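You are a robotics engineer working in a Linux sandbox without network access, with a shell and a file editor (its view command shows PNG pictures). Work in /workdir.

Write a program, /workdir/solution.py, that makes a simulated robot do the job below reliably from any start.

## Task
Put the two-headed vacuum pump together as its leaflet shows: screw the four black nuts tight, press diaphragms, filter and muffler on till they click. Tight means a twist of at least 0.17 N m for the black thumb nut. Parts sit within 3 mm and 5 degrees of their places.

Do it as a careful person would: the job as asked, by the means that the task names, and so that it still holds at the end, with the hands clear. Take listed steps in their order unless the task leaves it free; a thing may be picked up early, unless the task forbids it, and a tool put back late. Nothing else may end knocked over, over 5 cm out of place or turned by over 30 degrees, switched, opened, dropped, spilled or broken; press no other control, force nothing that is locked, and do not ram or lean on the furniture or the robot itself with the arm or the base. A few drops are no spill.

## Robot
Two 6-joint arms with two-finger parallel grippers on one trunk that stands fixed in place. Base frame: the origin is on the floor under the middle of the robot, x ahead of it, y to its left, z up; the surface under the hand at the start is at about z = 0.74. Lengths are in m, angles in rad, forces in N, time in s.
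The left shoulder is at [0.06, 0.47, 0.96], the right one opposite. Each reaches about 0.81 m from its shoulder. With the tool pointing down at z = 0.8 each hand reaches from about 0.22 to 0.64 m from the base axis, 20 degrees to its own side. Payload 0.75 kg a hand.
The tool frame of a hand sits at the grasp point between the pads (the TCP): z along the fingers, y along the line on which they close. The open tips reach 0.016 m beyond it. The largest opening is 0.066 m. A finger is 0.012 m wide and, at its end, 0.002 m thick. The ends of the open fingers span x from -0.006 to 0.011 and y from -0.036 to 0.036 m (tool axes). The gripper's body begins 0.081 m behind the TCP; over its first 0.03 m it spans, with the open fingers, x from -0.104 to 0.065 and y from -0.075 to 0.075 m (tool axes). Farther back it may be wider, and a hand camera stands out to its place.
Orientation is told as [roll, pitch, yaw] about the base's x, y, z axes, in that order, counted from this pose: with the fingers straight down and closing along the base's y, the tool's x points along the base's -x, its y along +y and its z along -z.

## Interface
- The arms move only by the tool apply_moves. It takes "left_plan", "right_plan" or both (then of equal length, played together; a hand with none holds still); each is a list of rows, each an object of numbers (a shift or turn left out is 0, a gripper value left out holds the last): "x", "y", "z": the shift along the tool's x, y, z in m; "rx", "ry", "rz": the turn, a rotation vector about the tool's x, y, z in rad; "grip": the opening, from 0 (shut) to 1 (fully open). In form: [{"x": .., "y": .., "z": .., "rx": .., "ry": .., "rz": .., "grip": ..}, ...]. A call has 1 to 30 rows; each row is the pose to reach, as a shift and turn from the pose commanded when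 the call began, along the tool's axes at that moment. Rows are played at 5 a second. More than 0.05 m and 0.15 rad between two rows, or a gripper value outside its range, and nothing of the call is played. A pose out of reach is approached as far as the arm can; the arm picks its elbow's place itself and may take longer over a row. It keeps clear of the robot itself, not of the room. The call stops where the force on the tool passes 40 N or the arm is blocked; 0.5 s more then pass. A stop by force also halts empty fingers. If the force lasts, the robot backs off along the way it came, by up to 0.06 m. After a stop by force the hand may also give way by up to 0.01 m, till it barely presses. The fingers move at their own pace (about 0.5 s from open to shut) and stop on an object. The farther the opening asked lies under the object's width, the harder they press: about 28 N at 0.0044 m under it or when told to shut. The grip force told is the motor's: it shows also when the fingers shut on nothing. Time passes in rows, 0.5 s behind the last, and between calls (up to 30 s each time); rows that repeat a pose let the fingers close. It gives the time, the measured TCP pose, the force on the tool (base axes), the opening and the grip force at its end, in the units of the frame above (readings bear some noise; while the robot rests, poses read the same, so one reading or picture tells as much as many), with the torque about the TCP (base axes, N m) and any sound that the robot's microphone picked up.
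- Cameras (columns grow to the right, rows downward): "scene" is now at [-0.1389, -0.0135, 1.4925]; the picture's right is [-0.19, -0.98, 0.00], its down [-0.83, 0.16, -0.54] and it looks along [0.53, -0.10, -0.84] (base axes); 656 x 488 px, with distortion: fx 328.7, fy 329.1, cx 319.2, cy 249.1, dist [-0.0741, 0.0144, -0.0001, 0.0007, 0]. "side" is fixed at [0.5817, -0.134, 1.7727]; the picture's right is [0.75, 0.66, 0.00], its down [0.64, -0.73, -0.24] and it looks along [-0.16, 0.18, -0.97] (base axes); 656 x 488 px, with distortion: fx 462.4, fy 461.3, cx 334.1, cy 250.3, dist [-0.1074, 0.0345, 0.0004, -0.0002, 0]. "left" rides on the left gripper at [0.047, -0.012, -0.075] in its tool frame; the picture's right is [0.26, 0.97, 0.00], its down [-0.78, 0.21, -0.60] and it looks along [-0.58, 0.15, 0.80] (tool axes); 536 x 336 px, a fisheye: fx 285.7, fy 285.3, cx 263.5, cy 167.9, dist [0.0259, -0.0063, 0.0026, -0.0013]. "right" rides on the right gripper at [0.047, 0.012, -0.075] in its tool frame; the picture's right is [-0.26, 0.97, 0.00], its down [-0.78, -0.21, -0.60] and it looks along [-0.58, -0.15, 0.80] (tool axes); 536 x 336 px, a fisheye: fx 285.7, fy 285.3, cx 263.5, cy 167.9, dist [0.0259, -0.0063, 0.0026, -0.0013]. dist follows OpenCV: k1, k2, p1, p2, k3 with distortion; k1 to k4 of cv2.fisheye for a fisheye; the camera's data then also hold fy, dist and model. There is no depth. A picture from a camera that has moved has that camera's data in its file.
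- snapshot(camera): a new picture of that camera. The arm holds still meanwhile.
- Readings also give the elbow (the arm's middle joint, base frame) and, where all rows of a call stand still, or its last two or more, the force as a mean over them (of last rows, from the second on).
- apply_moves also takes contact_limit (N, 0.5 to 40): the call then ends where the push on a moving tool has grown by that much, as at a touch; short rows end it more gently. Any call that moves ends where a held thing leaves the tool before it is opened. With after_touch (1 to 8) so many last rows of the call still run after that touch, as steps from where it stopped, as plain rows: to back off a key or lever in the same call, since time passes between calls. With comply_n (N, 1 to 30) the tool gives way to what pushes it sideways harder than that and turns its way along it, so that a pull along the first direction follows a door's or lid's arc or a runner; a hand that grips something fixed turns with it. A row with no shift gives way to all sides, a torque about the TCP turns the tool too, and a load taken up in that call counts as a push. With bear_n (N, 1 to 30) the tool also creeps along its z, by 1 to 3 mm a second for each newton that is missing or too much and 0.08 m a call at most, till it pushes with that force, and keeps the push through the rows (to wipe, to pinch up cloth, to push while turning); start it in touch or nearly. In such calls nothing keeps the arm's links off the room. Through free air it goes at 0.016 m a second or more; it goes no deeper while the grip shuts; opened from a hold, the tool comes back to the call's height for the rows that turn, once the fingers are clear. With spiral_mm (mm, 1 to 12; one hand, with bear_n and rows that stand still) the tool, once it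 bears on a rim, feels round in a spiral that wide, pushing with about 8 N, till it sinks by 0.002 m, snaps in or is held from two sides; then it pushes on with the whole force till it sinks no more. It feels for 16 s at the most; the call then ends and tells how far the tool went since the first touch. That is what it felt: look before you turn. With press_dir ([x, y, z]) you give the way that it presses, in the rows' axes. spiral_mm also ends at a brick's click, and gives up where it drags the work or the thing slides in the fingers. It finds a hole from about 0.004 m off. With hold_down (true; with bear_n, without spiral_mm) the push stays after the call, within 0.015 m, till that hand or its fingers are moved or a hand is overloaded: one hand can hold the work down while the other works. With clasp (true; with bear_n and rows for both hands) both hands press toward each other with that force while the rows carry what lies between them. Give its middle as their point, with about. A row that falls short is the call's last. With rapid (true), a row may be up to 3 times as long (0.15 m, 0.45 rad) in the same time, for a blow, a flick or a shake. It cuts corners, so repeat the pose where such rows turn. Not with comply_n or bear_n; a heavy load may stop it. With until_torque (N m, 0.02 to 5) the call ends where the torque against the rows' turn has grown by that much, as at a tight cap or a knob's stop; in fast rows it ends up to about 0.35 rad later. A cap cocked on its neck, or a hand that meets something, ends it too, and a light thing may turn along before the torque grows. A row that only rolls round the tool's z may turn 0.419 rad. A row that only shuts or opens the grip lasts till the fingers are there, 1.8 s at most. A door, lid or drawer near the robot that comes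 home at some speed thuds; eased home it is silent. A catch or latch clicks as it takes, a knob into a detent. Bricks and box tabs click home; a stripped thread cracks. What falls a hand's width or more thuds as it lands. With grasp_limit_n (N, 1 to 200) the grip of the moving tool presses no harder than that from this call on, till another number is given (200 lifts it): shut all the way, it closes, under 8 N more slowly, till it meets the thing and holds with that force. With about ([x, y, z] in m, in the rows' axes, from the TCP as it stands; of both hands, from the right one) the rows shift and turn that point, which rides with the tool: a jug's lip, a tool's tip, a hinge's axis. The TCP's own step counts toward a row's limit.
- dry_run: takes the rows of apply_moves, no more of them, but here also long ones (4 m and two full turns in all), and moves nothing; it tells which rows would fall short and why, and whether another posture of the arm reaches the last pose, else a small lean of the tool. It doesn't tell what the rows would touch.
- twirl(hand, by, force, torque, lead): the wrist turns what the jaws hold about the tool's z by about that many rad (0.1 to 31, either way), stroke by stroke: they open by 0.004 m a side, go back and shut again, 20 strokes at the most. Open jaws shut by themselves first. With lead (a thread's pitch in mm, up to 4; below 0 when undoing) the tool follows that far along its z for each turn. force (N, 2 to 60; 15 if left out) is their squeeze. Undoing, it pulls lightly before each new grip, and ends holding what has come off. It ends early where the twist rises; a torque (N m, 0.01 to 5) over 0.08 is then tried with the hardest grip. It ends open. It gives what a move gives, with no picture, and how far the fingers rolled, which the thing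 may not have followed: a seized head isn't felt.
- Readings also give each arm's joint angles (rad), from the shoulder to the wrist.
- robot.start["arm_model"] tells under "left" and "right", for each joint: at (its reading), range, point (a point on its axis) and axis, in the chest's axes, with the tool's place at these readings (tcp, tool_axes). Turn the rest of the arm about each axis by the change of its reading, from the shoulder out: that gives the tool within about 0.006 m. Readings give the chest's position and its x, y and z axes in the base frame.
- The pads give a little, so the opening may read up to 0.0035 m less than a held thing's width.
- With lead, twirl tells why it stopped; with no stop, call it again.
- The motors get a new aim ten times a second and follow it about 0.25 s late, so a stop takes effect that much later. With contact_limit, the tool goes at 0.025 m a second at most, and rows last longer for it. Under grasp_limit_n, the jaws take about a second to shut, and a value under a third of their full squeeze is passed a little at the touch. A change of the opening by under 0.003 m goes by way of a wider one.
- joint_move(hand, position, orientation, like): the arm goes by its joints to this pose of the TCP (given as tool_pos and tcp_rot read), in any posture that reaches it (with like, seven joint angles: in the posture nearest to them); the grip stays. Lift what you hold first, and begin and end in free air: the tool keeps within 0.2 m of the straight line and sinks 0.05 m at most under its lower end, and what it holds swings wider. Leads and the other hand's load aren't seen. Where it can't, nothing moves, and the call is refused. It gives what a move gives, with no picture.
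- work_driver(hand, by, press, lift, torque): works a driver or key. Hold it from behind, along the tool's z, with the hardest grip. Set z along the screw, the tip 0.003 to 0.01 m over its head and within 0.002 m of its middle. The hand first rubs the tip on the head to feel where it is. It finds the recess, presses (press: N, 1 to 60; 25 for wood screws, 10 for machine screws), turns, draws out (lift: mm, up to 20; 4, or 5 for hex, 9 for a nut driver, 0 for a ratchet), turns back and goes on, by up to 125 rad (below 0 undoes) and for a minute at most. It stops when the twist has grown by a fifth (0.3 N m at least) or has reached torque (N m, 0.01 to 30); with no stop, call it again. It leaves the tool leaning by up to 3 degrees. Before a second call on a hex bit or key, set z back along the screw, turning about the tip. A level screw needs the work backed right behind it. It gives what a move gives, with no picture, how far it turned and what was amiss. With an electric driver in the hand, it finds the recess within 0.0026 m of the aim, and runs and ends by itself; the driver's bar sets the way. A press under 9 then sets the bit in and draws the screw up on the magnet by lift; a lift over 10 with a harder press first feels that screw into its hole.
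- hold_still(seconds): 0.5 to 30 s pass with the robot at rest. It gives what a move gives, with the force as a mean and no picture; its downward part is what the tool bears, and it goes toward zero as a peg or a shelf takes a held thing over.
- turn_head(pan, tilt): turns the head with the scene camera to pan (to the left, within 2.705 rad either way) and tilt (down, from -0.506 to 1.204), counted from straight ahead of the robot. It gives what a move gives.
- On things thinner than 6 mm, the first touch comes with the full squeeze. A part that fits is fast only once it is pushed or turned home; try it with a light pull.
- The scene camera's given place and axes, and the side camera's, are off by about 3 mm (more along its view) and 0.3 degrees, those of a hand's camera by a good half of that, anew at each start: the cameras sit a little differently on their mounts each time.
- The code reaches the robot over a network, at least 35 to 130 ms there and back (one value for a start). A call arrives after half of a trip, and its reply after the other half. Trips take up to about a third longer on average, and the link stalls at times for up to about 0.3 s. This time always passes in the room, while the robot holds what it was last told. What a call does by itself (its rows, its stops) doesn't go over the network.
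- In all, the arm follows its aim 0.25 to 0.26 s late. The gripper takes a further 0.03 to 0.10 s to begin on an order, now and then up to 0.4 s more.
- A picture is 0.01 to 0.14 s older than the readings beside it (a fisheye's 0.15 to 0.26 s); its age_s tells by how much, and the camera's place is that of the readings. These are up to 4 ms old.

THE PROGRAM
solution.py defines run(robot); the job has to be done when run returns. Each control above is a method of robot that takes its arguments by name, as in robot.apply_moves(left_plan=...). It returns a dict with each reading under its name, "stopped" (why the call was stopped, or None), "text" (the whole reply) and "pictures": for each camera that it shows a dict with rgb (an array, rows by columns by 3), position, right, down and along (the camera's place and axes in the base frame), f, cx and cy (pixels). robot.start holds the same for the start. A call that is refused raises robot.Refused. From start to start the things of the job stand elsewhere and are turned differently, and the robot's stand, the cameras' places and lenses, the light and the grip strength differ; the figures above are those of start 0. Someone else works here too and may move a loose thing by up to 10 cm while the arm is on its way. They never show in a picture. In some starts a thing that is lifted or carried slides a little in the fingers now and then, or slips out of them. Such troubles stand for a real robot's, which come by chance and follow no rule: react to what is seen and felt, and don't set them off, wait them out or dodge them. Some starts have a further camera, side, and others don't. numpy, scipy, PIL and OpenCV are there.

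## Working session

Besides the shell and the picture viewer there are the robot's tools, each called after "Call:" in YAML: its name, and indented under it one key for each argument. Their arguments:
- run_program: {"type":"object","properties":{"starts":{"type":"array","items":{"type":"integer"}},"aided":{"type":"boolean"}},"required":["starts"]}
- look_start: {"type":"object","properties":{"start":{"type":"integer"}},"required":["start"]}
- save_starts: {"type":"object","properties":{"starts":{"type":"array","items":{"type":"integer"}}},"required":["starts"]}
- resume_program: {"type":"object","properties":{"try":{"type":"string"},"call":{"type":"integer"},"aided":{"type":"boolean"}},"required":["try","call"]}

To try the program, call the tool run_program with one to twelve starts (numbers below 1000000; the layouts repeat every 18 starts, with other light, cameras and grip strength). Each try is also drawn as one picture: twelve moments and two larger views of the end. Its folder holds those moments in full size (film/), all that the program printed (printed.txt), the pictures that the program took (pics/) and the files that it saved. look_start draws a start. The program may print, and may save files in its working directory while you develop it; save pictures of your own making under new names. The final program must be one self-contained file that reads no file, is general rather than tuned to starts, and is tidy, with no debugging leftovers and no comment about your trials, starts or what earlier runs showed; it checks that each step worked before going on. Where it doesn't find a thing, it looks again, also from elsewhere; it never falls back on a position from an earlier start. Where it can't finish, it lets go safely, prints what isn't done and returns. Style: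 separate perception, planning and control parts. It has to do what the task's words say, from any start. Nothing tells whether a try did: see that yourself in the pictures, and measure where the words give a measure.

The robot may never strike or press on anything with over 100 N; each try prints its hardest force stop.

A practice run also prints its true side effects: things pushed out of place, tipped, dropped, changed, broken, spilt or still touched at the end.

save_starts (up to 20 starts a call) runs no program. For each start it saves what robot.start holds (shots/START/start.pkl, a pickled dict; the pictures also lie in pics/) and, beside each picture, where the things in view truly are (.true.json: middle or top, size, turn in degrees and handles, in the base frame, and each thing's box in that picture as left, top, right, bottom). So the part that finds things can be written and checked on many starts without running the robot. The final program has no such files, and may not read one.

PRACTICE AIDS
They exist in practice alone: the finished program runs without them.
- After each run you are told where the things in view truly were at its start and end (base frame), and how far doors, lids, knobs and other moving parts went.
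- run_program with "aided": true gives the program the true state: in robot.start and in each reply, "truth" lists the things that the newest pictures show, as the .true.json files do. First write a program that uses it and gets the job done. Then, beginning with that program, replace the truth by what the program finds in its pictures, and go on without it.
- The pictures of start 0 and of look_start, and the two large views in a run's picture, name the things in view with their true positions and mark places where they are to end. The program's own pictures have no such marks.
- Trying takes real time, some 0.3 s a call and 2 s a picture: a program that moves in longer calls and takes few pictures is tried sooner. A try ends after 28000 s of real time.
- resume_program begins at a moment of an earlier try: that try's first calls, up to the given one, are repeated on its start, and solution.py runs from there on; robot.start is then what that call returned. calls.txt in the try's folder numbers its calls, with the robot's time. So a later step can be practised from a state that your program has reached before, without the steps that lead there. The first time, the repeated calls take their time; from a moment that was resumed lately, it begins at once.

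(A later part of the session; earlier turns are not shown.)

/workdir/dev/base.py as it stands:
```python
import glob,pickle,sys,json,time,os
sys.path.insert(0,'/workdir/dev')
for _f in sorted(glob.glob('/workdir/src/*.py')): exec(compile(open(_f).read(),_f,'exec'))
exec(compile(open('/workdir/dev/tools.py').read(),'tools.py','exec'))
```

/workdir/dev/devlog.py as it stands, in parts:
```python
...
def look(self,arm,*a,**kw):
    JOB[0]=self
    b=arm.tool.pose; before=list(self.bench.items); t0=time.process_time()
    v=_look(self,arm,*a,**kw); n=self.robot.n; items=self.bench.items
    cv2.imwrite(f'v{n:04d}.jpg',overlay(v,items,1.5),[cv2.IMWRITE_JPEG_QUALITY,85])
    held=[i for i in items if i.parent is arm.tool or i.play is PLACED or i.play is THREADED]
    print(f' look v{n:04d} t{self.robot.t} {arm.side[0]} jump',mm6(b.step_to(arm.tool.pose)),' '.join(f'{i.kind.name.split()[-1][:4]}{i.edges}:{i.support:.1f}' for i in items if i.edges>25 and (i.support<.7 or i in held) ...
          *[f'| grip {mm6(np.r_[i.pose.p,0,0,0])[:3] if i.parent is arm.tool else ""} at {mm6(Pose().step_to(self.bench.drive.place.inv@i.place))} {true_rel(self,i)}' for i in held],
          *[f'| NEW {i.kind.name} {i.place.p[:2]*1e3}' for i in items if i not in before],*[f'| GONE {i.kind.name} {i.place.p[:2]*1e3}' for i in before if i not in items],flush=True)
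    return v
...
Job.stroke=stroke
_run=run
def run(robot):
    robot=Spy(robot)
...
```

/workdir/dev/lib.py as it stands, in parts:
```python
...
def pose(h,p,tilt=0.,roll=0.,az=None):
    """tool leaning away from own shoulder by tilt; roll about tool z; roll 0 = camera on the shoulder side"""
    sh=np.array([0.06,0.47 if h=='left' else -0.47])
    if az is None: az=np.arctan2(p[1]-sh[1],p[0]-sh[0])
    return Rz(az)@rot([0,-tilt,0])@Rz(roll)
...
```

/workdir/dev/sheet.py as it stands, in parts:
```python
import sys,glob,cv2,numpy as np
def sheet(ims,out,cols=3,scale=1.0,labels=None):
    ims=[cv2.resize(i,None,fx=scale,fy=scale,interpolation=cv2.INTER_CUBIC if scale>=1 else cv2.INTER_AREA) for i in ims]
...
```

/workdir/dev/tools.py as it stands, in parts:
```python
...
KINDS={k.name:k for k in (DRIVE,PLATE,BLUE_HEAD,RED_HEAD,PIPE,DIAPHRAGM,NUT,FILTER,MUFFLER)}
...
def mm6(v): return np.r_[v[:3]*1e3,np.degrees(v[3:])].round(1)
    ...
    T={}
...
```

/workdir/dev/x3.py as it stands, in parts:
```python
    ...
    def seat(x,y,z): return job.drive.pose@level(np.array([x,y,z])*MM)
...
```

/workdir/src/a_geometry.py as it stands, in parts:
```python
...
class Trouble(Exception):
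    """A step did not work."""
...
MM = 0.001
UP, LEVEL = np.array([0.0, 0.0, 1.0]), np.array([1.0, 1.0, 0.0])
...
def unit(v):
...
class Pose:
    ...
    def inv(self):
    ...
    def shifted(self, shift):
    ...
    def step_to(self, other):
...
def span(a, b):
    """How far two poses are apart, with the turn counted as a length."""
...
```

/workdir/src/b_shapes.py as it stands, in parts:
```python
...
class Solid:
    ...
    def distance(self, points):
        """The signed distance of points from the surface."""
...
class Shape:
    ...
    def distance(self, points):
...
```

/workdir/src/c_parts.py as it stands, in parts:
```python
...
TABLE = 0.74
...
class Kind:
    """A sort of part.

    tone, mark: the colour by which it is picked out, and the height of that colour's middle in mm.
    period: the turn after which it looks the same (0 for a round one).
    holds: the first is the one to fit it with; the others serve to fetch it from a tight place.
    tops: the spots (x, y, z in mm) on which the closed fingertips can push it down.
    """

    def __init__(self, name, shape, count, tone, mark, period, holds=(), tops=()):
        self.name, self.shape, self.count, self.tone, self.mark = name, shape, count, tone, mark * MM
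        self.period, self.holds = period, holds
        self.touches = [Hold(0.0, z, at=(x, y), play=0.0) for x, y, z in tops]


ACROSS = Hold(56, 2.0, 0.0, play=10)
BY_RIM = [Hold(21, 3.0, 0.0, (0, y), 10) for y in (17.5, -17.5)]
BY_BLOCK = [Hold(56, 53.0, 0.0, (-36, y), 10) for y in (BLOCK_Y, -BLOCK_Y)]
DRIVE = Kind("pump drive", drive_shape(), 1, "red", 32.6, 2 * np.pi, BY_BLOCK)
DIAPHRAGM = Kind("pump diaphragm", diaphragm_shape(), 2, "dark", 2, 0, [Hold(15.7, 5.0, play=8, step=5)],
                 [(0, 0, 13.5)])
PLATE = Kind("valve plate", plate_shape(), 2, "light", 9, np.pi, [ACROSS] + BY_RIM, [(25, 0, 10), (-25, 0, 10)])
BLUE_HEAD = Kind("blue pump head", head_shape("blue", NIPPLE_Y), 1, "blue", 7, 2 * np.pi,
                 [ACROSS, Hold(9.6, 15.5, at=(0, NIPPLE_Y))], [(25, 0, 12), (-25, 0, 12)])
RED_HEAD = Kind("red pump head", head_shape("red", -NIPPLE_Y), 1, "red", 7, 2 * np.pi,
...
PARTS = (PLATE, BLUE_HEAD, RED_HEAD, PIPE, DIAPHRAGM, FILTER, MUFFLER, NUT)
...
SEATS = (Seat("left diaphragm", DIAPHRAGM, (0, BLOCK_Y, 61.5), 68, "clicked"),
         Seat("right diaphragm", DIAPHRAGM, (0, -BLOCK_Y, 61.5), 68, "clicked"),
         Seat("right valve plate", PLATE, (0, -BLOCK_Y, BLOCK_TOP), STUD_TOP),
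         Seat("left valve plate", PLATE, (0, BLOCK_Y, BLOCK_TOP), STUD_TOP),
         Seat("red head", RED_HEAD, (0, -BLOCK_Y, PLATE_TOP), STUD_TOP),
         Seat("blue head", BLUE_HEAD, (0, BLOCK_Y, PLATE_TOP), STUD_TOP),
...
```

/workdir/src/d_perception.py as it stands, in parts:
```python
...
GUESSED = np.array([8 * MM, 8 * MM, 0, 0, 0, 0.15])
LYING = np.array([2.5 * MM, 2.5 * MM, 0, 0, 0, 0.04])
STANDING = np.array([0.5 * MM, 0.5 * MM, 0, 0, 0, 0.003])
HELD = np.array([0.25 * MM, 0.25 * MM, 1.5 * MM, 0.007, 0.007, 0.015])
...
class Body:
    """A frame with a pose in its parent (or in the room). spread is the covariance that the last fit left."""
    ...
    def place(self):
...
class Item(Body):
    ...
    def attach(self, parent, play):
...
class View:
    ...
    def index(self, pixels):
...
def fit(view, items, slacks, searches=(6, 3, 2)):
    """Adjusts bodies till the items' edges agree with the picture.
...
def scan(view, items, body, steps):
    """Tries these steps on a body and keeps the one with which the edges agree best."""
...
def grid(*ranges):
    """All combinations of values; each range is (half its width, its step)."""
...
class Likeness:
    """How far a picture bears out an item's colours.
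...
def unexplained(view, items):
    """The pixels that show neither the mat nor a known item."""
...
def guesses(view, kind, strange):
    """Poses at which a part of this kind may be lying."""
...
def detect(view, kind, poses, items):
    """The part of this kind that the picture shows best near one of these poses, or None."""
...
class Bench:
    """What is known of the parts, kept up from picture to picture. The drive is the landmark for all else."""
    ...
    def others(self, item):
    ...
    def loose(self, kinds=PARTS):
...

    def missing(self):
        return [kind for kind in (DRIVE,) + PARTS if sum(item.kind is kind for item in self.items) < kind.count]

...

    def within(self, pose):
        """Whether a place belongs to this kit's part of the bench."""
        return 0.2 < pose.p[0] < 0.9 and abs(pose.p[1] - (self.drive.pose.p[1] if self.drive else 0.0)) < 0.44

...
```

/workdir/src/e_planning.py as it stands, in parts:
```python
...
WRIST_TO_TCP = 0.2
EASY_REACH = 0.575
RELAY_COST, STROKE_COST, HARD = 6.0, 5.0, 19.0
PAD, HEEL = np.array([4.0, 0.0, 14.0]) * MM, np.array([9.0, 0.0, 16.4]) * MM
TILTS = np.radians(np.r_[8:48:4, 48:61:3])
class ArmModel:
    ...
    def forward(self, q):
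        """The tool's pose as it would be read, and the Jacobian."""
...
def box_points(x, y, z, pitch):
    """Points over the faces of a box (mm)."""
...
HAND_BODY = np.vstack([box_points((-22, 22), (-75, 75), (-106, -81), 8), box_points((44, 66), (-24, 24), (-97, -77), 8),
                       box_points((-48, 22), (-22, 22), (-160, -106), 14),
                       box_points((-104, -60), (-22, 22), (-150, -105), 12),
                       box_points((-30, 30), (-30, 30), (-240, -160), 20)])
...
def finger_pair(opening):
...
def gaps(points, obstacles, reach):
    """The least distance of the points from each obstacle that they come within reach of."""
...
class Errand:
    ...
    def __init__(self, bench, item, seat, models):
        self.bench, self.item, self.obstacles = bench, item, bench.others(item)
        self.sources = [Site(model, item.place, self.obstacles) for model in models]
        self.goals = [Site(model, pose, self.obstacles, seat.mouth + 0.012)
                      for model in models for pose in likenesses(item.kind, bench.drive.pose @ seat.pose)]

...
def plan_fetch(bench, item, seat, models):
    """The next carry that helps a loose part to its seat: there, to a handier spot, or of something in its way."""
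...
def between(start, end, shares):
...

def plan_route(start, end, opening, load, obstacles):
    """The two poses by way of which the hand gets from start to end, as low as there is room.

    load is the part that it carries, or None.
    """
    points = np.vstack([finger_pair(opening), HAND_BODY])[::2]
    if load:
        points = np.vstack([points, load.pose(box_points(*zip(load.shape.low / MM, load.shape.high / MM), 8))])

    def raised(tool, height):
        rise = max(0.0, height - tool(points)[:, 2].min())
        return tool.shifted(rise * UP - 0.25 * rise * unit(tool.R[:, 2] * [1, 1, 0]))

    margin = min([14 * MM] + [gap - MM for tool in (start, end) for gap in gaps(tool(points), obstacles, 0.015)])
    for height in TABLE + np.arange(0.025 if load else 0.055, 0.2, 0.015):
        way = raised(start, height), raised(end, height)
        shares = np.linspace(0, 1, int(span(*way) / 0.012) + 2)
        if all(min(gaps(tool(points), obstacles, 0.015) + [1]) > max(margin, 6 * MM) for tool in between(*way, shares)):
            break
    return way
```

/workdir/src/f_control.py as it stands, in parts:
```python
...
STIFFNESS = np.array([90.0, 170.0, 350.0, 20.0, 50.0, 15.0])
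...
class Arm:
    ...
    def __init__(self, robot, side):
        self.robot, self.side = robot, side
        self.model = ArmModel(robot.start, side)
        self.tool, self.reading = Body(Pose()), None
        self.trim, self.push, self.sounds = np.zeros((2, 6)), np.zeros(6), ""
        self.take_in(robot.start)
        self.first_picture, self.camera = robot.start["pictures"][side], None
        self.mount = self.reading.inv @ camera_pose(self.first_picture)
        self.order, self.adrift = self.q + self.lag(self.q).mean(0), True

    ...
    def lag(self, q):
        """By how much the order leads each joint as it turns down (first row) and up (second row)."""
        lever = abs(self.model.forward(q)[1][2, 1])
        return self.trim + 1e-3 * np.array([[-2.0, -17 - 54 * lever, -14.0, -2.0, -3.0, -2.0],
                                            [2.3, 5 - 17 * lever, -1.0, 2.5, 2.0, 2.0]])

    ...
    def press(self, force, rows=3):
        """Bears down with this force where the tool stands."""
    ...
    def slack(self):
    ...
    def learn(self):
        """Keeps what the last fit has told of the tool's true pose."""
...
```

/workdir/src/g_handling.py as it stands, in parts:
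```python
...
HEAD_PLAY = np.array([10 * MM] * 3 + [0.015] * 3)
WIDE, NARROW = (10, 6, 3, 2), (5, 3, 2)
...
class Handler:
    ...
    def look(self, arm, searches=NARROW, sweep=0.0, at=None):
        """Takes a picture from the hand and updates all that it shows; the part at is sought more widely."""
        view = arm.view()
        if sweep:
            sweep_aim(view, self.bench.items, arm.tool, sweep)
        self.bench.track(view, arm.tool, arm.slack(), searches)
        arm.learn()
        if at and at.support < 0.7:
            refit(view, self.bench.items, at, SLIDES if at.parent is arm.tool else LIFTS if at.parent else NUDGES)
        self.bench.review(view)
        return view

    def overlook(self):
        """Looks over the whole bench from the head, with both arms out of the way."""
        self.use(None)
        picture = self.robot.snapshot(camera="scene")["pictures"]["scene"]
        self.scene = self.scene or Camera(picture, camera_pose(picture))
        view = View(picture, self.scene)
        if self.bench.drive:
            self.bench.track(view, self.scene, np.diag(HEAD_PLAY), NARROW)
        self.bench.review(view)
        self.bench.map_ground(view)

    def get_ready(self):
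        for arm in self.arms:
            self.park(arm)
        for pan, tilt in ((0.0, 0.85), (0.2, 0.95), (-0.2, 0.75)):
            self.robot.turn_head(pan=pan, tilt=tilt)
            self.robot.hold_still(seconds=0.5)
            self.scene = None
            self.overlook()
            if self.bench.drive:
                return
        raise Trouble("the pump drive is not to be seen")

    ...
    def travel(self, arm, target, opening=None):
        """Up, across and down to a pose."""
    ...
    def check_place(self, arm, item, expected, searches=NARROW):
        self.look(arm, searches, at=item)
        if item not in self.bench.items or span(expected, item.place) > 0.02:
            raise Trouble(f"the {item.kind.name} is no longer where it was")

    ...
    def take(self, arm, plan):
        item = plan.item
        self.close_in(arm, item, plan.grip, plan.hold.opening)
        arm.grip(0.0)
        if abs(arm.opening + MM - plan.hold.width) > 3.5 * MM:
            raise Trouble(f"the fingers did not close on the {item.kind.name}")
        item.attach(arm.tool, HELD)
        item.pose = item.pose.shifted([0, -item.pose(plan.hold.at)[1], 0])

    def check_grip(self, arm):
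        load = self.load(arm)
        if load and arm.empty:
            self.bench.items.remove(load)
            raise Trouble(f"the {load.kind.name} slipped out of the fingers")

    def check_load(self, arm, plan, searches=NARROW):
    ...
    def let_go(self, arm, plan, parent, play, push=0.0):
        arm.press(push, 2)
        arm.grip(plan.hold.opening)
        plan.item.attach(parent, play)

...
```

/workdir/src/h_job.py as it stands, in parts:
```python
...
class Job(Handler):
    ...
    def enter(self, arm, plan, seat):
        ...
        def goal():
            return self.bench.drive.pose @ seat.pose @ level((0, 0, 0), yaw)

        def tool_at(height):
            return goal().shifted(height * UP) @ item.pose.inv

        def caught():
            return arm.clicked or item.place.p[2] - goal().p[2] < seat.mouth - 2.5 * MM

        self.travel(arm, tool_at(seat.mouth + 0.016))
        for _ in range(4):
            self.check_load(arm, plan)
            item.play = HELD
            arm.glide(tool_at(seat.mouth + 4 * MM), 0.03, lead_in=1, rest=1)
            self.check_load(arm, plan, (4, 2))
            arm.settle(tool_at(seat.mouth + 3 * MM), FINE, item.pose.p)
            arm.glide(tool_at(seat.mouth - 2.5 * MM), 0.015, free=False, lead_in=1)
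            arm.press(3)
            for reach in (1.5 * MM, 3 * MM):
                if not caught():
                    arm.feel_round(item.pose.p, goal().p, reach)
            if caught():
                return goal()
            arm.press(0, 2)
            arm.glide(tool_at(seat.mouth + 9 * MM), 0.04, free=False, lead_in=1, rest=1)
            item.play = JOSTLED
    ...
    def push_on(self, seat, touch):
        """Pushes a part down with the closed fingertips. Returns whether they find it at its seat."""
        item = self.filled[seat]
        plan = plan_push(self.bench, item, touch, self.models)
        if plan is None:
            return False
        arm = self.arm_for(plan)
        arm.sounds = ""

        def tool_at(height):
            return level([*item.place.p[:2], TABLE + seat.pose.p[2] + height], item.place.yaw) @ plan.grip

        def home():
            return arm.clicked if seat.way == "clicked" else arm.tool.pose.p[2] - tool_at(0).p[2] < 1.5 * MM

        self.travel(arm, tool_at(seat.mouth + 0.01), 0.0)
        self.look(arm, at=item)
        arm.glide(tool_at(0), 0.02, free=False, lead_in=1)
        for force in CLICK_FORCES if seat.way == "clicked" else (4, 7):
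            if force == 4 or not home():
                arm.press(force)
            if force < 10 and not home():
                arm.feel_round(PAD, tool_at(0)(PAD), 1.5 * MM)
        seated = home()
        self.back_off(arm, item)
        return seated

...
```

```bash
cd /workdir; grep -v -E "^ look|g22" runs/021_start1/printed.txt | cut -c1-170 | grep -v secure
```

```text
 overlook v0007 [(' drive', 545.0, -28.0), (' plate', 539.0, -213.0), (' plate', 537.0, 129.0), ('p head', 513.0, -311.0), ('p head', 540.0, 234.0), ('k pipe', 409.0, -37
== CHECKPOINT 7 t8.6 cpu4 wall12 left diaphragm: pump diaphragm from [671. 109.] L cost 11 tilt 40 hold 0 to [545.  43. 802.]
    settle c31 True [-0.1 69.9 71.9] F [-12.  10.   5.]
    press c33 3 [ 0.9 69.4 68.7] F [-6.  4.  8.]
   ! call 34 t=51.9 None ['heard: snap']
    feel_round c34 0.0015 [-0.6 71.7 61.4] F [ 9. -6.  5.]
    press c35 1.5 [-0.6 71.8 61.5] F [-7.  4.  4.]
== CHECKPOINT 38 t55.6 cpu13 wall87 right diaphragm: black thumb nut from [ 646. -156.] R cost 18 tilt 24 hold 0 to [ 415. -160.  740.]
right diaphragm: the fingers did not close on the black thumb nut; trying again
 overlook v0060 [(' drive', 545.0, -27.0), (' plate', 539.0, -213.0), (' plate', 537.0, 130.0), ('p head', 513.0, -311.0), ('p head', 540.0, 234.0), ('k pipe', 409.0, -36
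== CHECKPOINT 60 t93.3 cpu17 wall129 right diaphragm: pump diaphragm from [ 654. -151.] R cost 7 tilt 28 hold 0 to [544. -97. 802.]
right diaphragm: the pump diaphragm is no longer where it was; trying again
 overlook v0071 [(' drive', 544.0, -28.0), (' plate', 539.0, -214.0), (' plate', 537.0, 130.0), ('p head', 513.0, -312.0), ('p head', 540.0, 234.0), ('k pipe', 409.0, -36
== CHECKPOINT 71 t110.0 cpu18 wall148 right diaphragm: pump diaphragm from [ 661. -138.] R cost 9 tilt 32 hold 0 to [544. -98. 802.]
    settle c87 True [  0.3 -70.   70.3] F [6. 4. 3.]
    press c89 3 [  1.2 -69.5  68.1] F [-2. -2. 10.]
   ! call 90 t=138.1 None ['heard: snap']
    feel_round c90 0.0015 [ -0.3 -71.3  62.4] F [6. 3. 4.]
    press c91 1.5 [ -0.2 -71.2  62.4] F [-3. -1.  2.]
== CHECKPOINT 94 t141.8 cpu20 wall191 right valve plate: valve plate from [ 539. -214.] R cost 2 tilt 12 hold 0 to [544. -98. 806.]
    settle c114 False [ -0.8 -70.3 101.5] F [-3. -3. -7.]
    press c116 3 [  0.7 -70.1  98.9] F [14. 10.  0.]
    feel_round c117 0.0015 [  0.6 -70.2  99.1] F [20. 15. -0.]
    feel_round c118 0.003 [ -1.1 -71.1 100.6] F [-4. -5. -2.]
    press c119 0 [ -1.2 -70.9 101. ] F [14. 11. -2.]
    settle c124 True [ -0.2 -70.  103. ] F [-15. -12.  -0.]
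    press c126 3 [ -1.  -71.8  90.2] F [4. 2. 5.]
    press c128 1.5 [ -0.1 -70.6  66.5] F [-3. -4.  4.]
== CHECKPOINT 131 t191.3 cpu25 wall267 left valve plate: valve plate from [536. 129.] L cost 21 tilt 8 hold 2 to [340. 140. 740.]
    press c152 0.0 [-202.9  166.4    1.4] F [-8. 10.  5.]
== CHECKPOINT 155 t222.3 cpu26 wall309 left valve plate: valve plate from [342. 138.] L cost 6 tilt 28 hold 0 to [544.  42. 806.]
   ! call 171 t=239.4 stopped in row 10 (left hand): the held thing left the tool; the commanded pose is now the measured one ['stopped in row 10 (left hand): the held th
left valve plate: the valve plate slipped out of the fingers; trying again
 overlook v0177 [(' drive', 545.0, -28.0), (' plate', 544.0, -98.0), ('p head', 514.0, -313.0), ('p head', 540.0, 234.0), ('k pipe', 409.0, -37.0), ('phragm', 545.0, 43.0
== CHECKPOINT 177 t246.9 cpu28 wall342 left valve plate: valve plate from [547. 161.] L cost 6 tilt 24 hold 0 to [545.  42. 806.]
    settle c197 False [-0.9 71.1 99.1] F [  8. -10.  -7.]
    press c199 3 [-2.1 71.3 89.6] F [-17.  19.   0.]
    press c201 1.5 [-1.1 70.6 66.6] F [-13.  15.   7.]
== CHECKPOINT 204 t277.0 cpu32 wall387 red head: red pump head from [539. 235.] L cost 9 tilt 8 hold 0 to [325.   0. 740.]
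    press c221 0.0 [-219.3   25.6    0.1] F [-7. 15.  4.]
== CHECKPOINT 224 t301.6 cpu33 wall416 red head: red pump head from [325.  -1.] R cost 2 tilt 12 hold 0 to [544. -98. 816.]
    settle c243 True [ -0.5 -70.4 101.4] F [10.  8. -4.]
    press c245 3 [ -1.3 -71.4  86. ] F [-20. -16.  -2.]
    press c247 1.5 [ -0.6 -70.9  75.7] F [ 4.  2. 10.]
== CHECKPOINT 250 t333.1 cpu40 wall460 blue head: blue pump head from [ 515. -314.] R cost 13 tilt 8 hold 0 to [325.   0. 740.]
    press c269 0.0 [-219.9   28.7    0.9] F [-10. -18.   7.]
== CHECKPOINT 272 t363.3 cpu41 wall492 blue head: blue pump head from [325.   2.] L cost 7 tilt 24 hold 0 to [545.  42. 816.]
    settle c293 True [ -0.5  70.6 101.2] F [ 14. -16.  -5.]
    press c295 3 [-2.4 71.1 90.7] F [-8.  9.  2.]
    press c297 1.5 [-1.4 70.9 75.9] F [-4.  3.  8.]
== CHECKPOINT 300 t398.7 cpu43 wall535 far left nut: black thumb nut from [444. 152.] L cost 5 tilt 28 hold 0 to [585.  42. 828.]
    settle c319 False [ 41.4  70.  103.2] F [ 4. -4.  5.]
    press c321 3 [39.1 70.9 94.2] F [-2.  2.  6.]
    press c322 1.5 [39.2 70.9 94.1] F [ 5. -3.  8.]
== CHECKPOINT 325 t429.0 cpu45 wall574 screw far left nut
  stroke c366 l 57 tilt36 g0 w22.3 sq32.9 twist 0.36 miss [0.6 0.1 0.9] (0.828, -81.0, 0)
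  stroke c368 l 57 tilt36 g0 w22.3 sq33.3 twist 0.33 miss [0.9 0.5 1.9] (0.828, -82.0, 0)
== CHECKPOINT 371 t555.4 cpu49 wall821 near left nut: black thumb nut from [370.  66.] L cost 2 tilt 12 hold 0 to [505.  43. 828.]
    settle c387 True [-39.9  69.9 103.3] F [ 4. -5.  6.]
    press c389 3 [-40.5  70.8  98. ] F [-5.  7. -8.]
    feel_round c390 0.0015 [-40.2  70.9  99.1] F [ 12. -13.   1.]
    feel_round c391 0.003 [-41.8  68.8 100.1] F [ 13. -14.   1.]
    press c392 0 [-39.9  70.6 100.3] F [-4.  3. -5.]
    settle c398 True [-40.5  69.7 102. ] F [-16.  15.   1.]
    press c400 3 [-40.4  70.6  94.8] F [-7.  7.  2.]
    press c401 1.5 [-40.4  70.7  94.6] F [-5.  6.  1.]
== CHECKPOINT 404 t599.9 cpu51 wall888 screw near left nut
  stroke c436 l 57 tilt20 g0 w22.9 sq32.6 twist 0.20 miss [ 0.8  0.1 -0.2] (0.828, -129.0, 0)
  stroke c438 l 57 tilt20 g0 w22.9 sq32.5 twist 0.14 miss [0.9 0.2 0.7] (0.828, -129.0, 0)
  stroke c440 l 57 tilt20 g0 w22.9 sq33.5 twist 0.18 miss [ 1.1 -0.6  1.3] (0.828, -129.0, 0)
== CHECKPOINT 443 t725.6 cpu58 wall1107 far right nut: black thumb nut from [ 329. -126.] R cost 4 tilt 20 hold 0 to [584. -97. 828.]
    settle c465 False [ 39.3 -69.9 101. ] F [ 9.  6. -5.]
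    press c467 3 [ 40.9 -70.6  98.5] F [9. 7. 8.]
    feel_round c468 0.0015 [ 40.6 -70.5  93.3] F [-8. -6. -1.]
    press c469 1.5 [ 40.6 -70.4  93.3] F [-18. -12.   0.]
== CHECKPOINT 472 t766.5 cpu60 wall1159 screw far right nut
  stroke c512 r 57 tilt24 g0 w22.2 sq32.5 twist 0.30 miss [1.  0.5 1.5] (0.828, -97.0, 0)
  stroke c514 r 57 tilt24 g0 w22.2 sq33.0 twist 0.21 miss [1.7 0.3 2.3] (0.828, -98.0, 0)
== CHECKPOINT 517 t896.4 cpu65 wall1429 near right nut: black thumb nut from [358. -57.] R cost 1 tilt 8 hold 0 to [504. -97. 828.]
    settle c534 True [-39.9 -70.6 102.5] F [3. 1. 3.]
    press c536 3 [-39.5 -70.5  98.5] F [-20. -14.   3.]
    feel_round c537 0.0015 [-40.6 -70.7  93.5] F [16. 12. 12.]
    press c538 1.5 [-40.8 -71.   93.6] F [-8. -7.  0.]
== CHECKPOINT 541 t928.9 cpu67 wall1477 screw near right nut
  stroke c572 r 57 tilt8 g0 w22.9 sq32.5 twist 0.28 miss [1.1 0.7 2.7] (0.828, -139.0, 0)
  stroke c574 r 57 tilt8 g0 w22.9 sq33.2 twist 0.33 miss [0.9 0.2 1.7] (0.828, -140.0, 0)
== CHECKPOINT 577 t1050.5 cpu114 wall1723 link pipe: link pipe from [409. -37.] R cost 14 tilt 8 hold 0 to [370.   0. 740.]
    press c596 0.0 [-174.3   26.5    0.8] F [-10. -14.   5.]
== CHECKPOINT 599 t1103.6 cpu116 wall1766 link pipe: link pipe from [370.   1.] R cost 7 tilt 32 hold 0 to [543. -28. 828.]
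    settle c619 True [ 0.2 -0.3 97. ] F [-3. -1.  4.]
    press c621 3 [ 0.9 -1.  92.4] F [-1.  1.  8.]
    press c623 1.5 [ 0.5 -1.3 88.7] F [-17.  -9.   4.]
PUSH_ON link pipe [ 0.   -0.05  0.  ]
    press c632 4 [ -3.1  56.2 113.7] F [-4.  4.  6.]
PUSH_ON -> True
PUSH_ON link pipe [0.   0.05 0.  ]
    press c639 4 [ -4.7 -56.8 113.8] F [ 8.  7. 14.]
PUSH_ON -> True
== CHECKPOINT 641 t1161.1 cpu121 wall1834 inlet filter: inlet filter from [ 622. -339.] R cost 8 tilt 40 hold 0 to [545.  58. 830.]
    settle c662 False [  1.4  87.2 108. ] F [22. 24. -2.]
    press c664 3 [ -1.6  88.1 102.3] F [-13. -16.   5.]
    feel_round c665 0.0015 [ -1.2  86.7 101.9] F [ 6.  4. 10.]
   ! call 666 t=1202.3 None ['heard: snap']
    feel_round c666 0.003 [-1.6 83.6 92.6] F [-6. -7.  1.]
    press c667 1.5 [-1.5 83.5 92.6] F [-6. -8.  0.]
== CHECKPOINT 670 t1206.0 cpu126 wall1897 exhaust muffler: exhaust muffler from [630. 208.] L cost 7 tilt 12 hold 0 to [340.   0. 740.]
    press c688 0.0 [-202.9   25.1    0.3] F [-1.  3.  8.]
== CHECKPOINT 691 t1237.5 cpu129 wall1925 exhaust muffler: exhaust muffler from [340.  -1.] R cost 0 tilt 8 hold 0 to [ 542. -114.  830.]
    settle c708 True [  0.3 -86.2 103.4] F [5. 3. 5.]
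    press c710 3 [ -1.2 -86.7  99.6] F [-18. -13.   3.]
   ! call 711 t=1271.8 None ['heard: snap']
    feel_round c711 0.0015 [ -1.4 -87.4  91.8] F [-9. -8.  2.]
    press c712 1.5 [ -1.3 -87.4  91.8] F [6. 2. 7.]
The pump is put together.
END calls 717 t 1280.3 cpu 130.873157391
```

```bash
cd /workdir; sed -n 1,42p runs/021_start1/printed.txt | cut -c1-420 | grep -v "^    "; python3 dev/sheet.py 2 1 runs/021_start1/v0011.jpg runs/021_start1/v0013.jpg runs/021_start1/v0028.jpg runs/021_start1/v0038.jpg runs/021_start1/v004[2-9].jpg
```

```text
 overlook v0007 [(' drive', 545.0, -28.0), (' plate', 539.0, -213.0), (' plate', 537.0, 129.0), ('p head', 513.0, -311.0), ('p head', 540.0, 234.0), ('k pipe', 409.0, -37.0), ('phragm', 671.0, 109.0), ('uffler', 630.0, 208.0), ('mb nut', 444.0, 151.0), ('mb nut', 370.0, 66.0), ('mb nut', 646.0, -156.0), ('mb nut', 357.0, -58.0)] missing ['pump diaphragm', 'inlet filter']
== CHECKPOINT 7 t8.6 cpu4 wall12 left diaphragm: pump diaphragm from [671. 109.] L cost 11 tilt 40 hold 0 to [545.  43. 802.]
 look v0009 t16.2 l jump [ 6.9  2.3  0.1  2.5  0.8 -1.1] plat49:0.7 nut26:0.4 | NEW inlet filter [ 619.85 -335.64]
 look v0011 t19.3 l jump [-0.5 -0.9 -1.2 -0.4 -0.1 -0.1] nut26:0.3 | NEW pump diaphragm [ 654.63 -147.76]
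 look v0013 t23.5 l jump [-0.7 -0.8  0.3 -0.1  0.5 -0.1] 
 look v0016 t28.2 l jump [ 1.2 -0.6 -0.1 -0.3 -0.1 -0.1] 
 look v0018 t29.8 l jump [ 0.1  0.1  0.2 -0.   0.  -0. ] 
 look v0021 t32.2 l jump [ 0.2 -0.2  0.5 -0.   0.   0. ] 
 look v0025 t35.6 l jump [-0.4  0.3 -0.3  0.2  0.  -0.1] diap80:0.7 | grip [10.2  0.  21.4] at [125.2 140.8  11.1   0.7   0.1  90. ] TRUE [126. 138.  11.] yaw 16 tilt 1 h15
 look v0029 t40.8 l jump [-0.1  0.1 -0.5 -0.   0.1 -0. ] diap64:0.8 | grip [10.2 -0.1 21. ] at [-1.3 70.1 82.9 -0.8  0.5 54.9] TRUE [-1. 69. 83.] yaw -19 tilt 0 h14
 look v0031 t42.6 l jump [-0.2 -0.  -0.1  0.  -0.   0. ] diap75:0.8 | grip [10.1 -0.1 20.9] at [-0.1 69.9 71.9 -0.2 -0.  55.1] TRUE [ 1. 69. 71.] yaw -19 tilt 1 h16
   ! call 34 t=51.9 None ['heard: snap']
 look v0038 t55.6 l jump [-0.1 -0.4 -0.4 -0.1 -0.1 -0.1] diap101:0.7 | grip  at [ 0.3 70.8 61.5 -0.9  0.  55. ] TRUE [ 0. 70. 61.] yaw -19 tilt 0 h15
== CHECKPOINT 38 t55.6 cpu7 wall81 secure left diaphragm
== CHECKPOINT 38 t55.6 cpu13 wall87 right diaphragm: black thumb nut from [ 646. -156.] R cost 18 tilt 24 hold 0 to [ 415. -160.  740.]
 look v0042 t70.9 r jump [ 9.4 -4.5 -1.4 -5.  -1.4  4.9] head147:0.7 nut36:0.1
 look v0044 t73.8 r jump [ 0.9  0.  -0.5 -0.1 -0.3  0. ] 
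 look v0046 t77.8 r jump [-1.  -0.8 -0.4 -0.2  0.   0. ] diap56:0.7
 look v0049 t81.4 r jump [ 1.2  0.4  1.  -0.  -0.2 -0. ] 
 look v0051 t83.0 r jump [ 0.1 -0.6 -0.3 -0.  -0.   0. ] 
 look v0053 t84.3 r jump [-0.1 -0.1 -0.   0.  -0.  -0. ] driv38:0.6 nut26:0.3
right diaphragm: the fingers did not close on the black thumb nut; trying again
 look v0057 t88.0 r jump [-0.2  0.3  0.4  0.  -0.  -0. ] diap87:0.1
 overlook v0060 [(' drive', 545.0, -27.0), (' plate', 539.0, -213.0), (' plate', 537.0, 130.0), ('p head', 513.0, -311.0), ('p head', 540.0, 234.0), ('k pipe', 409.0, -36.0), ('phragm', 545.0, 43.0), ('uffler', 630.0, 208.0), ('mb nut', 444.0, 152.0), ('mb nut', 370.0, 67.0), ('mb nut', 358.0, -58.0), ('filter', 621.0, -337.0), ('phragm', 654.0, -151.0), ('mb nut', 328.0, -125.0)] missing []
== CHECKPOINT 60 t93.3 cpu17 wall129 right diaphragm: pump diaphragm from [ 654. -151.] R cost 7 tilt 28 hold 0 to [544. -97. 802.]
 look v0063 t100.7 r jump [-0.1 -0.1 -0.5  0.  -0.1  0. ] diap125:0.1
 look v0065 t102.2 r jump [ 0.4 -0.  -0.  -0.  -0.1 -0. ]  | GONE pump diaphragm [ 653.78 -150.9 ]
right diaphragm: the pump diaphragm is no longer where it was; trying again
 look v0068 t104.8 r jump [-0.   0.9  0.1 -0.1  0.  -0. ] driv121:0.7 | NEW pump diaphragm [ 661.29 -139.97]
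 overlook v0071 [(' drive', 544.0, -28.0), (' plate', 539.0, -214.0), (' plate', 537.0, 130.0), ('p head', 513.0, -312.0), ('p head', 540.0, 234.0), ('k pipe', 409.0, -36.0), ('phragm', 545.0, 43.0), ('uffler', 630.0, 208.0), ('mb nut', 444.0, 152.0), ('mb nut', 370.0, 67.0), ('mb nut', 357.0, -58.0), ('filter', 621.0, -337.0), ('mb nut', 328.0, -125.0), ('phragm', 661.0, -138.0)] missing []
== CHECKPOINT 71 t110.0 cpu18 wall148 right diaphragm: pump diaphragm from [ 661. -138.] R cost 9 tilt 32 hold 0 to [544. -98. 802.]
 look v0074 t117.3 r jump [-0.6 -0.1 -1.  -0.1  0.1  0.1] 
 look v0076 t118.8 r jump [ 0.6 -0.1  0.5 -0.  -0.1 -0.1] 
 look v0078 t120.1 r jump [ 0.1 -0.4  0.4 -0.  -0.   0. ] diap115:0.6
 look v0081 t122.6 r jump [-0.1  0.  -0.7  0.  -0.   0. ] diap81:0.8 | grip [ 9.1 -0.1 22.5] at [ 115.2 -114.    12.6   -0.2    0.1   42.9] TRUE [ 116. -110.   12.] yaw -1 tilt 0 h15
 look v0085 t127.4 r jump [-0.5  1.  -1.1  0.2 -0.   0.1] diap69:0.8 | grip [ 9.   0.2 22.7] at [ -1.1 -69.5  81.1   0.1   0.1  60.2] TRUE [ -1. -68.  80.] yaw 16 tilt 0 h15
 look v0087 t128.9 r jump [ 0.   0.2  0.4 -0.1 -0.   0. ] diap78:0.9 | grip [ 8.9  0.2 22.9] at [  0.3 -70.   70.3  -0.3   0.1  60. ] TRUE [  0. -69.  69.] yaw 16 tilt 1 h15[ WARN:0@0.015] global loadsave.cpp:275 findDecoder imread_('runs/021_start1/v0028.jpg'): can't open/read file: check file path/integrity
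Traceback (most recent call last):
  File "/workdir/dev/sheet.py", line 13, in <module>
    ims=[np.ascontiguousarray(i[::-1,::-1]) if i.shape[0]==336 else i for i in ims]
                                               ^^^^^^^
AttributeError: 'NoneType' object has no attribute 'shape'
```

View /workdir/dev/out/a.png

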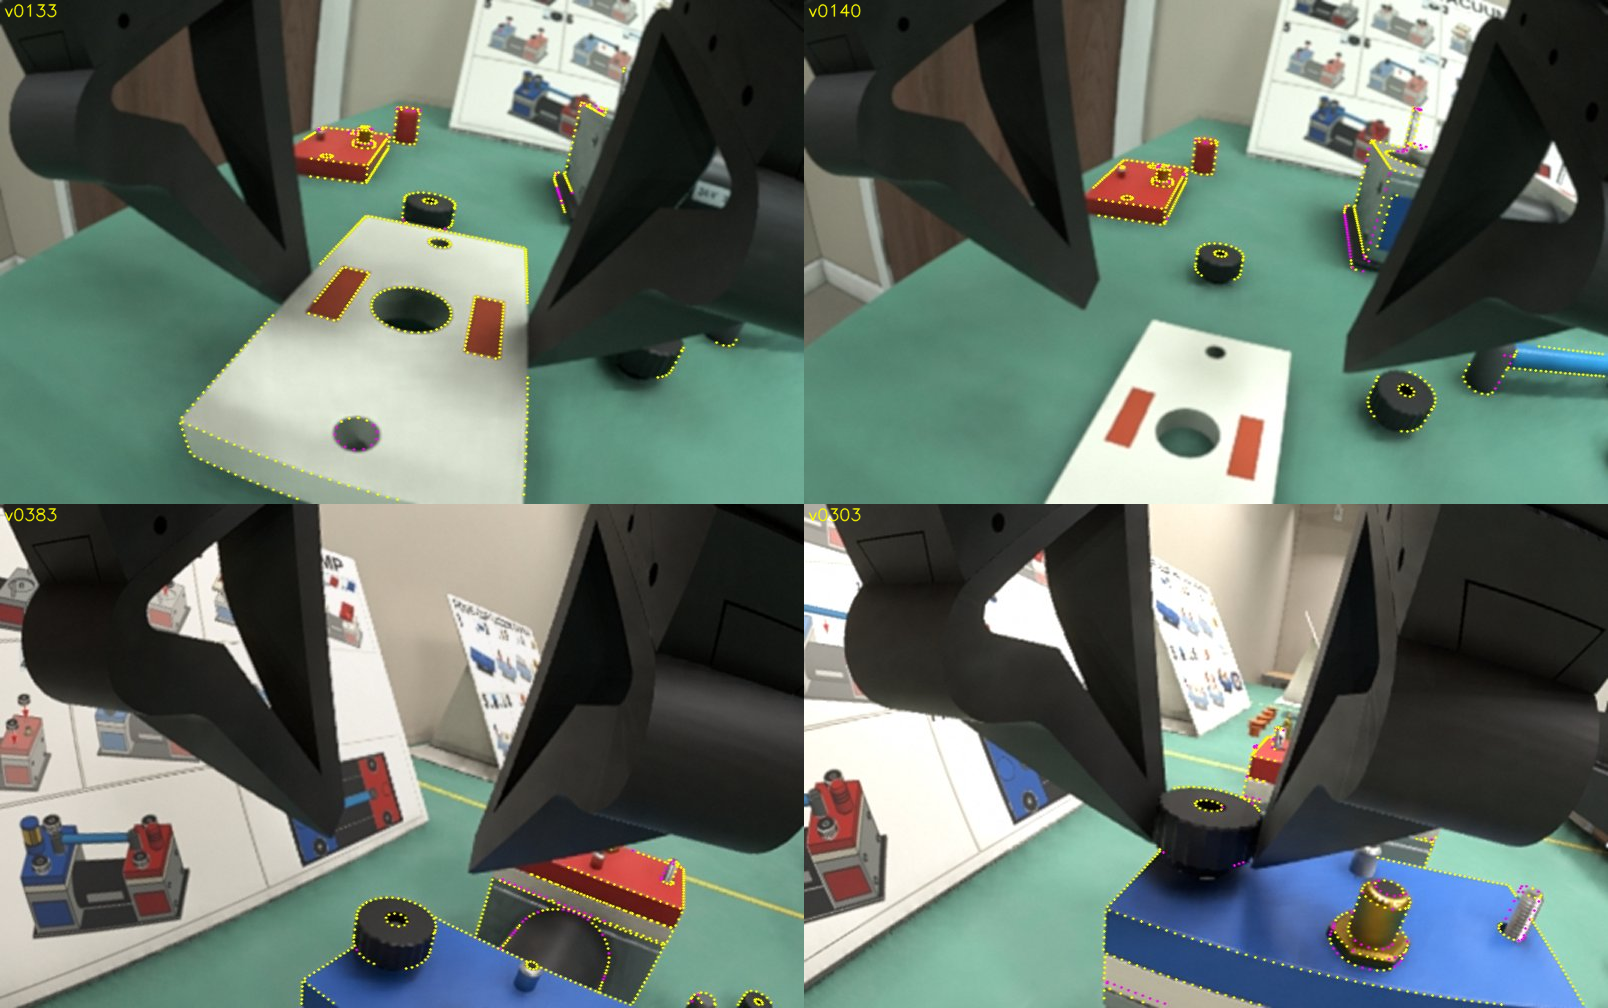

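```bash
cd /workdir; cat > dev/ck.py <<'EOF'
# load a checkpoint offline:  job=load('runs/.../ck0207.pkl')
exec(open('/workdir/dev/base.py').read())
def load(path):
    class U(pickle.Unpickler):
        def persistent_load(s,i): return None if i[0]=='r' else globals()[i[1]] if i[0]=='g' else KINDS[i[1]].shape if i[0]=='h' else [x for x in SEATS if x.name==i[1]][0]
        def find_class(s,m,n):
            return globals()[n] if n in globals() and not m.startswith(('numpy','builtins')) else super().find_class(m,n)
    return U(open(path,'rb')).load()[0]
EOF
python3 - <<'EOF'
exec(open('/workdir/dev/ck.py').read())
job=load('/workdir/runs/021_start6/ck0207.pkl'); b=job.bench; seat=SEATS[5]
it=b.loose([BLUE_HEAD])[0]; plan=plan_fetch(b,it,seat,job.models)
tool=Body(it.place.shifted(0.009*UP)@plan.grip); it.pose=it.pose.shifted(0.009*UP); it.attach(tool,HELD)
end=plan.goal.shifted((seat.mouth+.016)*UP)@it.pose.inv
f,s=plan_route(tool.pose,end,0.056,it,b.others(it))
pts=it.pose(box_points(*zip(it.shape.low/MM,it.shape.high/MM),4))
for t in between(f,s,np.linspace(0,1,21)):
    print(((t@it.pose).p-[0,0,TABLE])*1e3, round(b.drive.shape.distance(b.drive.place.inv(t(pts))).min()*1e3,1))
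EOF
```

```text
[309.74 -16.73 100.  ] 133.5
[321.34 -13.49 100.8 ] 121.8
[332.93 -10.26 101.6 ] 110.3
[344.51  -7.03 102.4 ] 99.2
[356.1  -3.8 103.2] 88.5
[367.68  -0.57 104.  ] 78.2
[379.26   2.65 104.8 ] 68.7
[390.83   5.87 105.6 ] 60.2
[402.4    9.09 106.4 ] 52.3
[413.97  12.3  107.2 ] 41.5
[425.54  15.52 108.  ] 30.6
[437.1   18.73 108.8 ] 20.1
[448.66  21.94 109.6 ] 12.3
[460.21  25.16 110.4 ] 12.0
[471.76  28.36 111.2 ] 12.8
[483.31  31.57 112.  ] 13.6
[494.85  34.78 112.8 ] 14.4
[506.39  37.99 113.6 ] 15.2
[517.92  41.19 114.4 ] 16.0
[529.45  44.4  115.2 ] 16.8
[540.98  47.6  116.  ] 17.6
```

```bash
cd /workdir; python3 - <<'EOF'
def sub(f,a,b,n=1):
    s=open(f).read(); assert s.count(a)>=1,(f,a); open(f,'w').write(s.replace(a,b,n))
E='src/e_planning.py'
s=open(E).read(); a=s.index('def plan_route')
open(E,'w').write(s[:a]+'''def plan_route(start, end, opening, load, obstacles):
    """The two poses by way of which the hand gets from start to end, as low as there is room.

    load is the part that it carries, or None. Room is kept below, since the arm sags and a load may slide.
    """
    points = np.vstack([finger_pair(opening), HAND_BODY])[::2]
    if load:
        points = np.vstack([points, load.pose(box_points(*zip(load.shape.low / MM, load.shape.high / MM), 5))])

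    def raised(tool, height):
        rise = max(0.0, height - tool(points)[:, 2].min())
        return tool.shifted(rise * UP - 0.25 * rise * unit(tool.R[:, 2] * LEVEL))

    def room(tool):
        return min(gaps(np.vstack([tool(points), tool(points) - DROOP * UP]), obstacles, 8 * MM) + [8 * MM])

    margin = np.clip(min(room(start), room(end)) - MM, 3 * MM, 6 * MM)
    for height in TABLE + np.arange(0.025 if load else 0.055, 0.17, 0.01):
        way = raised(start, height), raised(end, height)
        if all(room(tool) > margin for tool in between(*way, np.linspace(0, 1, int(span(*way) / 0.008) + 3)[1:-1])):
            break
    return way
''')
sub(E,'EASY_REACH = 0.575\n','EASY_REACH = 0.575\nDROOP, HOVER = 13 * MM, 20 * MM\n')
sub(E,'seat.mouth + 0.012)','seat.mouth + HOVER - 6 * MM)')
H='src/h_job.py'
sub(H,'self.travel(arm, tool_at(seat.mouth + 0.016))','self.travel(arm, tool_at(seat.mouth + HOVER))')
sub(H,'self.travel(arm, tool_at(seat.mouth + 0.01), 0.0)','self.travel(arm, tool_at(seat.mouth + 0.015), 0.0)')
sub(H,'''                self.overlook()
            if seat in''','''                if self.bench.missing() or self.bench.astray:
                    self.overlook()
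            if seat in''')
sub(H,'''            self.check_load(arm, plan, (4, 2))
''','''            self.check_load(arm, plan, (4, 2))
            if self.bench.astray:
                raise Trouble("the pump drive is no longer where it was")
''')
C='src/c_parts.py'
sub(C,'''    tops: the spots (x, y, z in mm) on which the closed fingertips can push it down.
    """

    def __init__(self, name, shape, count, tone, mark, period, holds=(), tops=()):''','''    tops: the spots (x, y, z in mm) on which the closed fingertips can push it down. weight is in N.
    """

    def __init__(self, name, shape, count, tone, mark, period, holds=(), tops=(), weight=0.2):''')
sub(C,'self.period, self.holds = period, holds','self.period, self.holds, self.weight = period, holds, weight')
sub(C,'[ACROSS] + BY_RIM, [(25, 0, 10), (-25, 0, 10)])','[ACROSS] + BY_RIM, [(25, 0, 10), (-25, 0, 10)], 0.8)')
sub(C,'[(25, 0, 12), (-25, 0, 12)])','[(25, 0, 12), (-25, 0, 12)], 1.3)',2)
sub(C,'2 * np.pi, BY_BLOCK)','2 * np.pi, BY_BLOCK, weight=0.0)')
F='src/f_control.py'
sub(F,'''        lever = abs(self.model.forward(q)[1][2, 1])
        return self.trim + 1e-3 * np.array([[-2.0, -17 - 54 * lever, -14.0, -2.0, -3.0, -2.0],
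                                            [2.3, 5 - 17 * lever, -1.0, 2.5, 2.0, 2.0]])''',
'''        rise = self.model.forward(q)[1][2]
        lever, sag = abs(rise[1]), rise * self.burden / STIFFNESS
        return self.trim + sag + 1e-3 * np.array([[-2.0, -17 - 54 * lever, -14.0, -2.0, -3.0, -2.0],
                                                  [2.3, 5 - 17 * lever, -1.0, 2.5, 2.0, 2.0]])''')
sub(F,'self.trim, self.push, self.sounds = np.zeros((2, 6)), np.zeros(6), ""','self.trim, self.push, self.burden, self.sounds = np.zeros((2, 6)), np.zeros(6), 0.0, ""')
G='src/g_handling.py'
sub(G,'''        item.attach(arm.tool, HELD)
''','''        item.attach(arm.tool, HELD)
        arm.burden = item.kind.weight
''')
sub(G,'''            self.bench.items.remove(load)
''','''            self.bench.items.remove(load)
            arm.burden = 0.0
''')
sub(G,'''        arm.press(push, 2)
''','''        arm.burden = 0.0
        arm.press(push, 2)
''')
sub(G,'''        arm.learn()
        if at and''','''        arm.learn()
        if self.bench.astray:
            self.bench.seek_drive(view, 0.03, 0.15)
        if at and''')
sub(G,'''            self.bench.track(view, self.scene, np.diag(HEAD_PLAY), NARROW)
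''','''            self.bench.track(view, self.scene, np.diag(HEAD_PLAY), NARROW)
            if self.bench.astray:
                self.bench.seek_drive(view, 0.1, 0.4)
''')
sub(G,'''        if item not in self.bench.items or span(expected, item.place) > 0.02:
''','''        if item in self.bench.loose() and item.edges > 20 and item.support < 0.35:
            self.bench.items.remove(item)
        if item not in self.bench.items or span(expected, item.place) > 0.02:
''')
D='src/d_perception.py'
s=open(D).read(); a=s.index('    def missing(self):'); b=s.index('    def within(self')
open(D,'w').write(s[:a]+'''    def missing(self, doubtful=()):
        counted = [item.kind for item in self.items if item not in doubtful]
        return [kind for kind in (DRIVE,) + PARTS if counted.count(kind) < kind.count]

    def backing(self):
        """The share of the edges of the drive, and of what is fitted to it, that the last picture confirmed."""
        pump = [item for item in self.items if self.drive in item.lineage]
        return (sum(item.support * item.edges for item in pump) + 30) / (sum(item.edges for item in pump) + 40)

    @property
    def astray(self):
        return self.backing() < 0.45 and self.drive.parent is None

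    def track(self, view, carrier, root, searches):
        """Fits the parts and the camera's carrier to a picture; root is the slack of that carrier."""
        before = {item: item.pose for item in self.items}
        fit(view, self.items, {carrier: root, **{item: item.slack() for item in self.items}}, searches)
        for item in self.items:
            if item.support < 0.45 or item.edges < 10:
                item.pose = before[item]

    def seek_drive(self, view, reach, angle):
        """Seeks the drive this far round its known place, and keeps a place that the picture bears out clearly."""
        drive, before, backing = self.drive, self.drive.pose, self.backing()
        for share in (1.0, 0.3):
            steps = grid(*[(share * reach, share * reach / 12)] * 2, (share * angle, share * angle / 6))
            scan(view, self.items, drive, np.insert(steps, [2, 2, 2], 0.0, 1))
        fit(view, self.items, {drive: np.diag(GUESSED)})
        if self.backing() < max(0.6, backing + 0.2):
            drive.pose = before
            fit(view, self.items, {drive: np.zeros((6, 6))}, (2,))

    def review(self, view):
        """Forgets the loose parts that the picture shows to be gone; looks for missing ones, and anew for doubtful ones."""
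        for item in self.loose():
            if item.support < 0.7:
                like = Likeness(view, item, self.items)
                if like.seen > 0.75 and (like.inside < 0.5 or max(like.around, item.support) < 0.4):
                    self.items.remove(item)
        doubtful = [item for item in self.loose() if item.edges > 15 and item.support < 0.45]
        strange = None
        for kind in self.missing(doubtful):
            while kind in self.missing(doubtful) and (self.drive or kind is DRIVE):
                known = [item for item in self.items if item not in doubtful]
                strange = unexplained(view, known) if strange is None else strange
                item = detect(view, kind, list(filter(self.within, guesses(view, kind, strange))), known)
                if item is None:
                    break
                self.add(item, doubtful)
                strange = None

    def add(self, item, doubtful):
        """Takes in a newly found part, in the stead of doubtful ones that lie in its place or are one too many."""
        item.play = STANDING if item.kind is DRIVE else LYING
        if item.kind is DRIVE:
            self.drive, self.origin = item, item.pose
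        self.items.append(item)
        for other in sorted(set(doubtful) & set(self.items), key=lambda other: span(other.place, item.place)):
            overlap = item.shape.distance(item.place.inv(other.place.p + MM * UP)) < 5 * MM
            if overlap or sum(each.kind is other.kind for each in self.items) > other.kind.count:
                self.items.remove(other)

'''+s[b:])
L='dev/devlog.py'
sub(L,"{arm.side[0]} jump'","{arm.side[0]} B{self.bench.backing():.2f} jump'")
sub(L,'_run=run\n','''_seek=Bench.seek_drive
def seek_drive(self,view,*a):
    p,b=self.drive.pose,self.backing(); _seek(self,view,*a); print(f'  SEEK {b:.2f} -> {self.backing():.2f}',mm6(p.step_to(self.drive.pose)))
Bench.seek_drive=seek_drive
_run=run
''')
EOF
cat > dev/t_seek.py <<'EOF'
exec(open('/workdir/dev/ck.py').read())
def pic(run,n):
    f=[f for f in glob.glob(f'/workdir/runs/{run}/pics/{n:03d}_*.json')][0]
    d=json.load(open(f)); d['rgb']=cv2.imread(f[:-5]+'.png')[:,:,::-1]; return d
EOF
ls runs/021_start6/pics | sed -n '60,140p' | tr '\n' ' '; cat runs/021_start6/pics/0[0-9]8_scene.json; sed -n 215,226p runs/021_start6/calls.txt
```

```text
101_right.png 104_right.json 104_right.png 108_right.json 108_right.png 112_right.json 112_right.png 114_right.json 114_right.png 124_right.json 124_right.png 131_left.json 131_left.png 133_left.json 133_left.png 135_left.json 135_left.png 140_left.json 140_left.png 143_left.json 143_left.png 145_left.json 145_left.png 157_left.json 157_left.png 161_left.json 161_left.png 164_left.json 164_left.png 168_left.json 168_left.png 173_left.json 173_left.png 178_left.json 178_left.png 184_left.json 184_left.png 190_right.json 190_right.png 192_right.json 192_right.png 195_right.json 195_right.png 198_right.json 198_right.png 202_right.json 202_right.png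 204_right.json 204_right.png 215_right.json 215_right.png 218_right.json 218_right.png 220_right.json 220_right.png 224_right.json 224_right.png 229_right.json 229_right.png 233_right.json 233_right.png 239_right.json 239_right.png 245_left.json 245_left.png 247_left.json 247_left.png 250_left.json 250_left.png 253_left.json 253_left.png 256_left.json 256_left.png 259_left.json 259_left.png 270_left.json 270_left.png 272_left.json 272_left.png 283_left.json 283_left.png {"position": [-0.1288, -0.0001, 1.5039], "right": [-0.0007, -1.0, 0.0], "down": [-0.7512, 0.0005, -0.6601], "along": [0.6601, -0.0004, -0.7512], "f": 352.9, "cx": 319.2, "cy": 249.1, "fy": 353.3, "dist": [-0.0741, 0.0144, -0.0001, 0.0007, 0], "model": "radial", "age_s": 0.044}215 277.7 s apply_moves
216 278.7 s apply_moves
217 278.7 s snapshot
218 280.3 s apply_moves
219 281.7 s apply_moves
220 281.8 s snapshot
221 283.5 s apply_moves
222 287.1 s apply_moves
223 287.2 s snapshot
224 288.7 s apply_moves
225 288.8 s snapshot
226 289.9 s apply_moves
```

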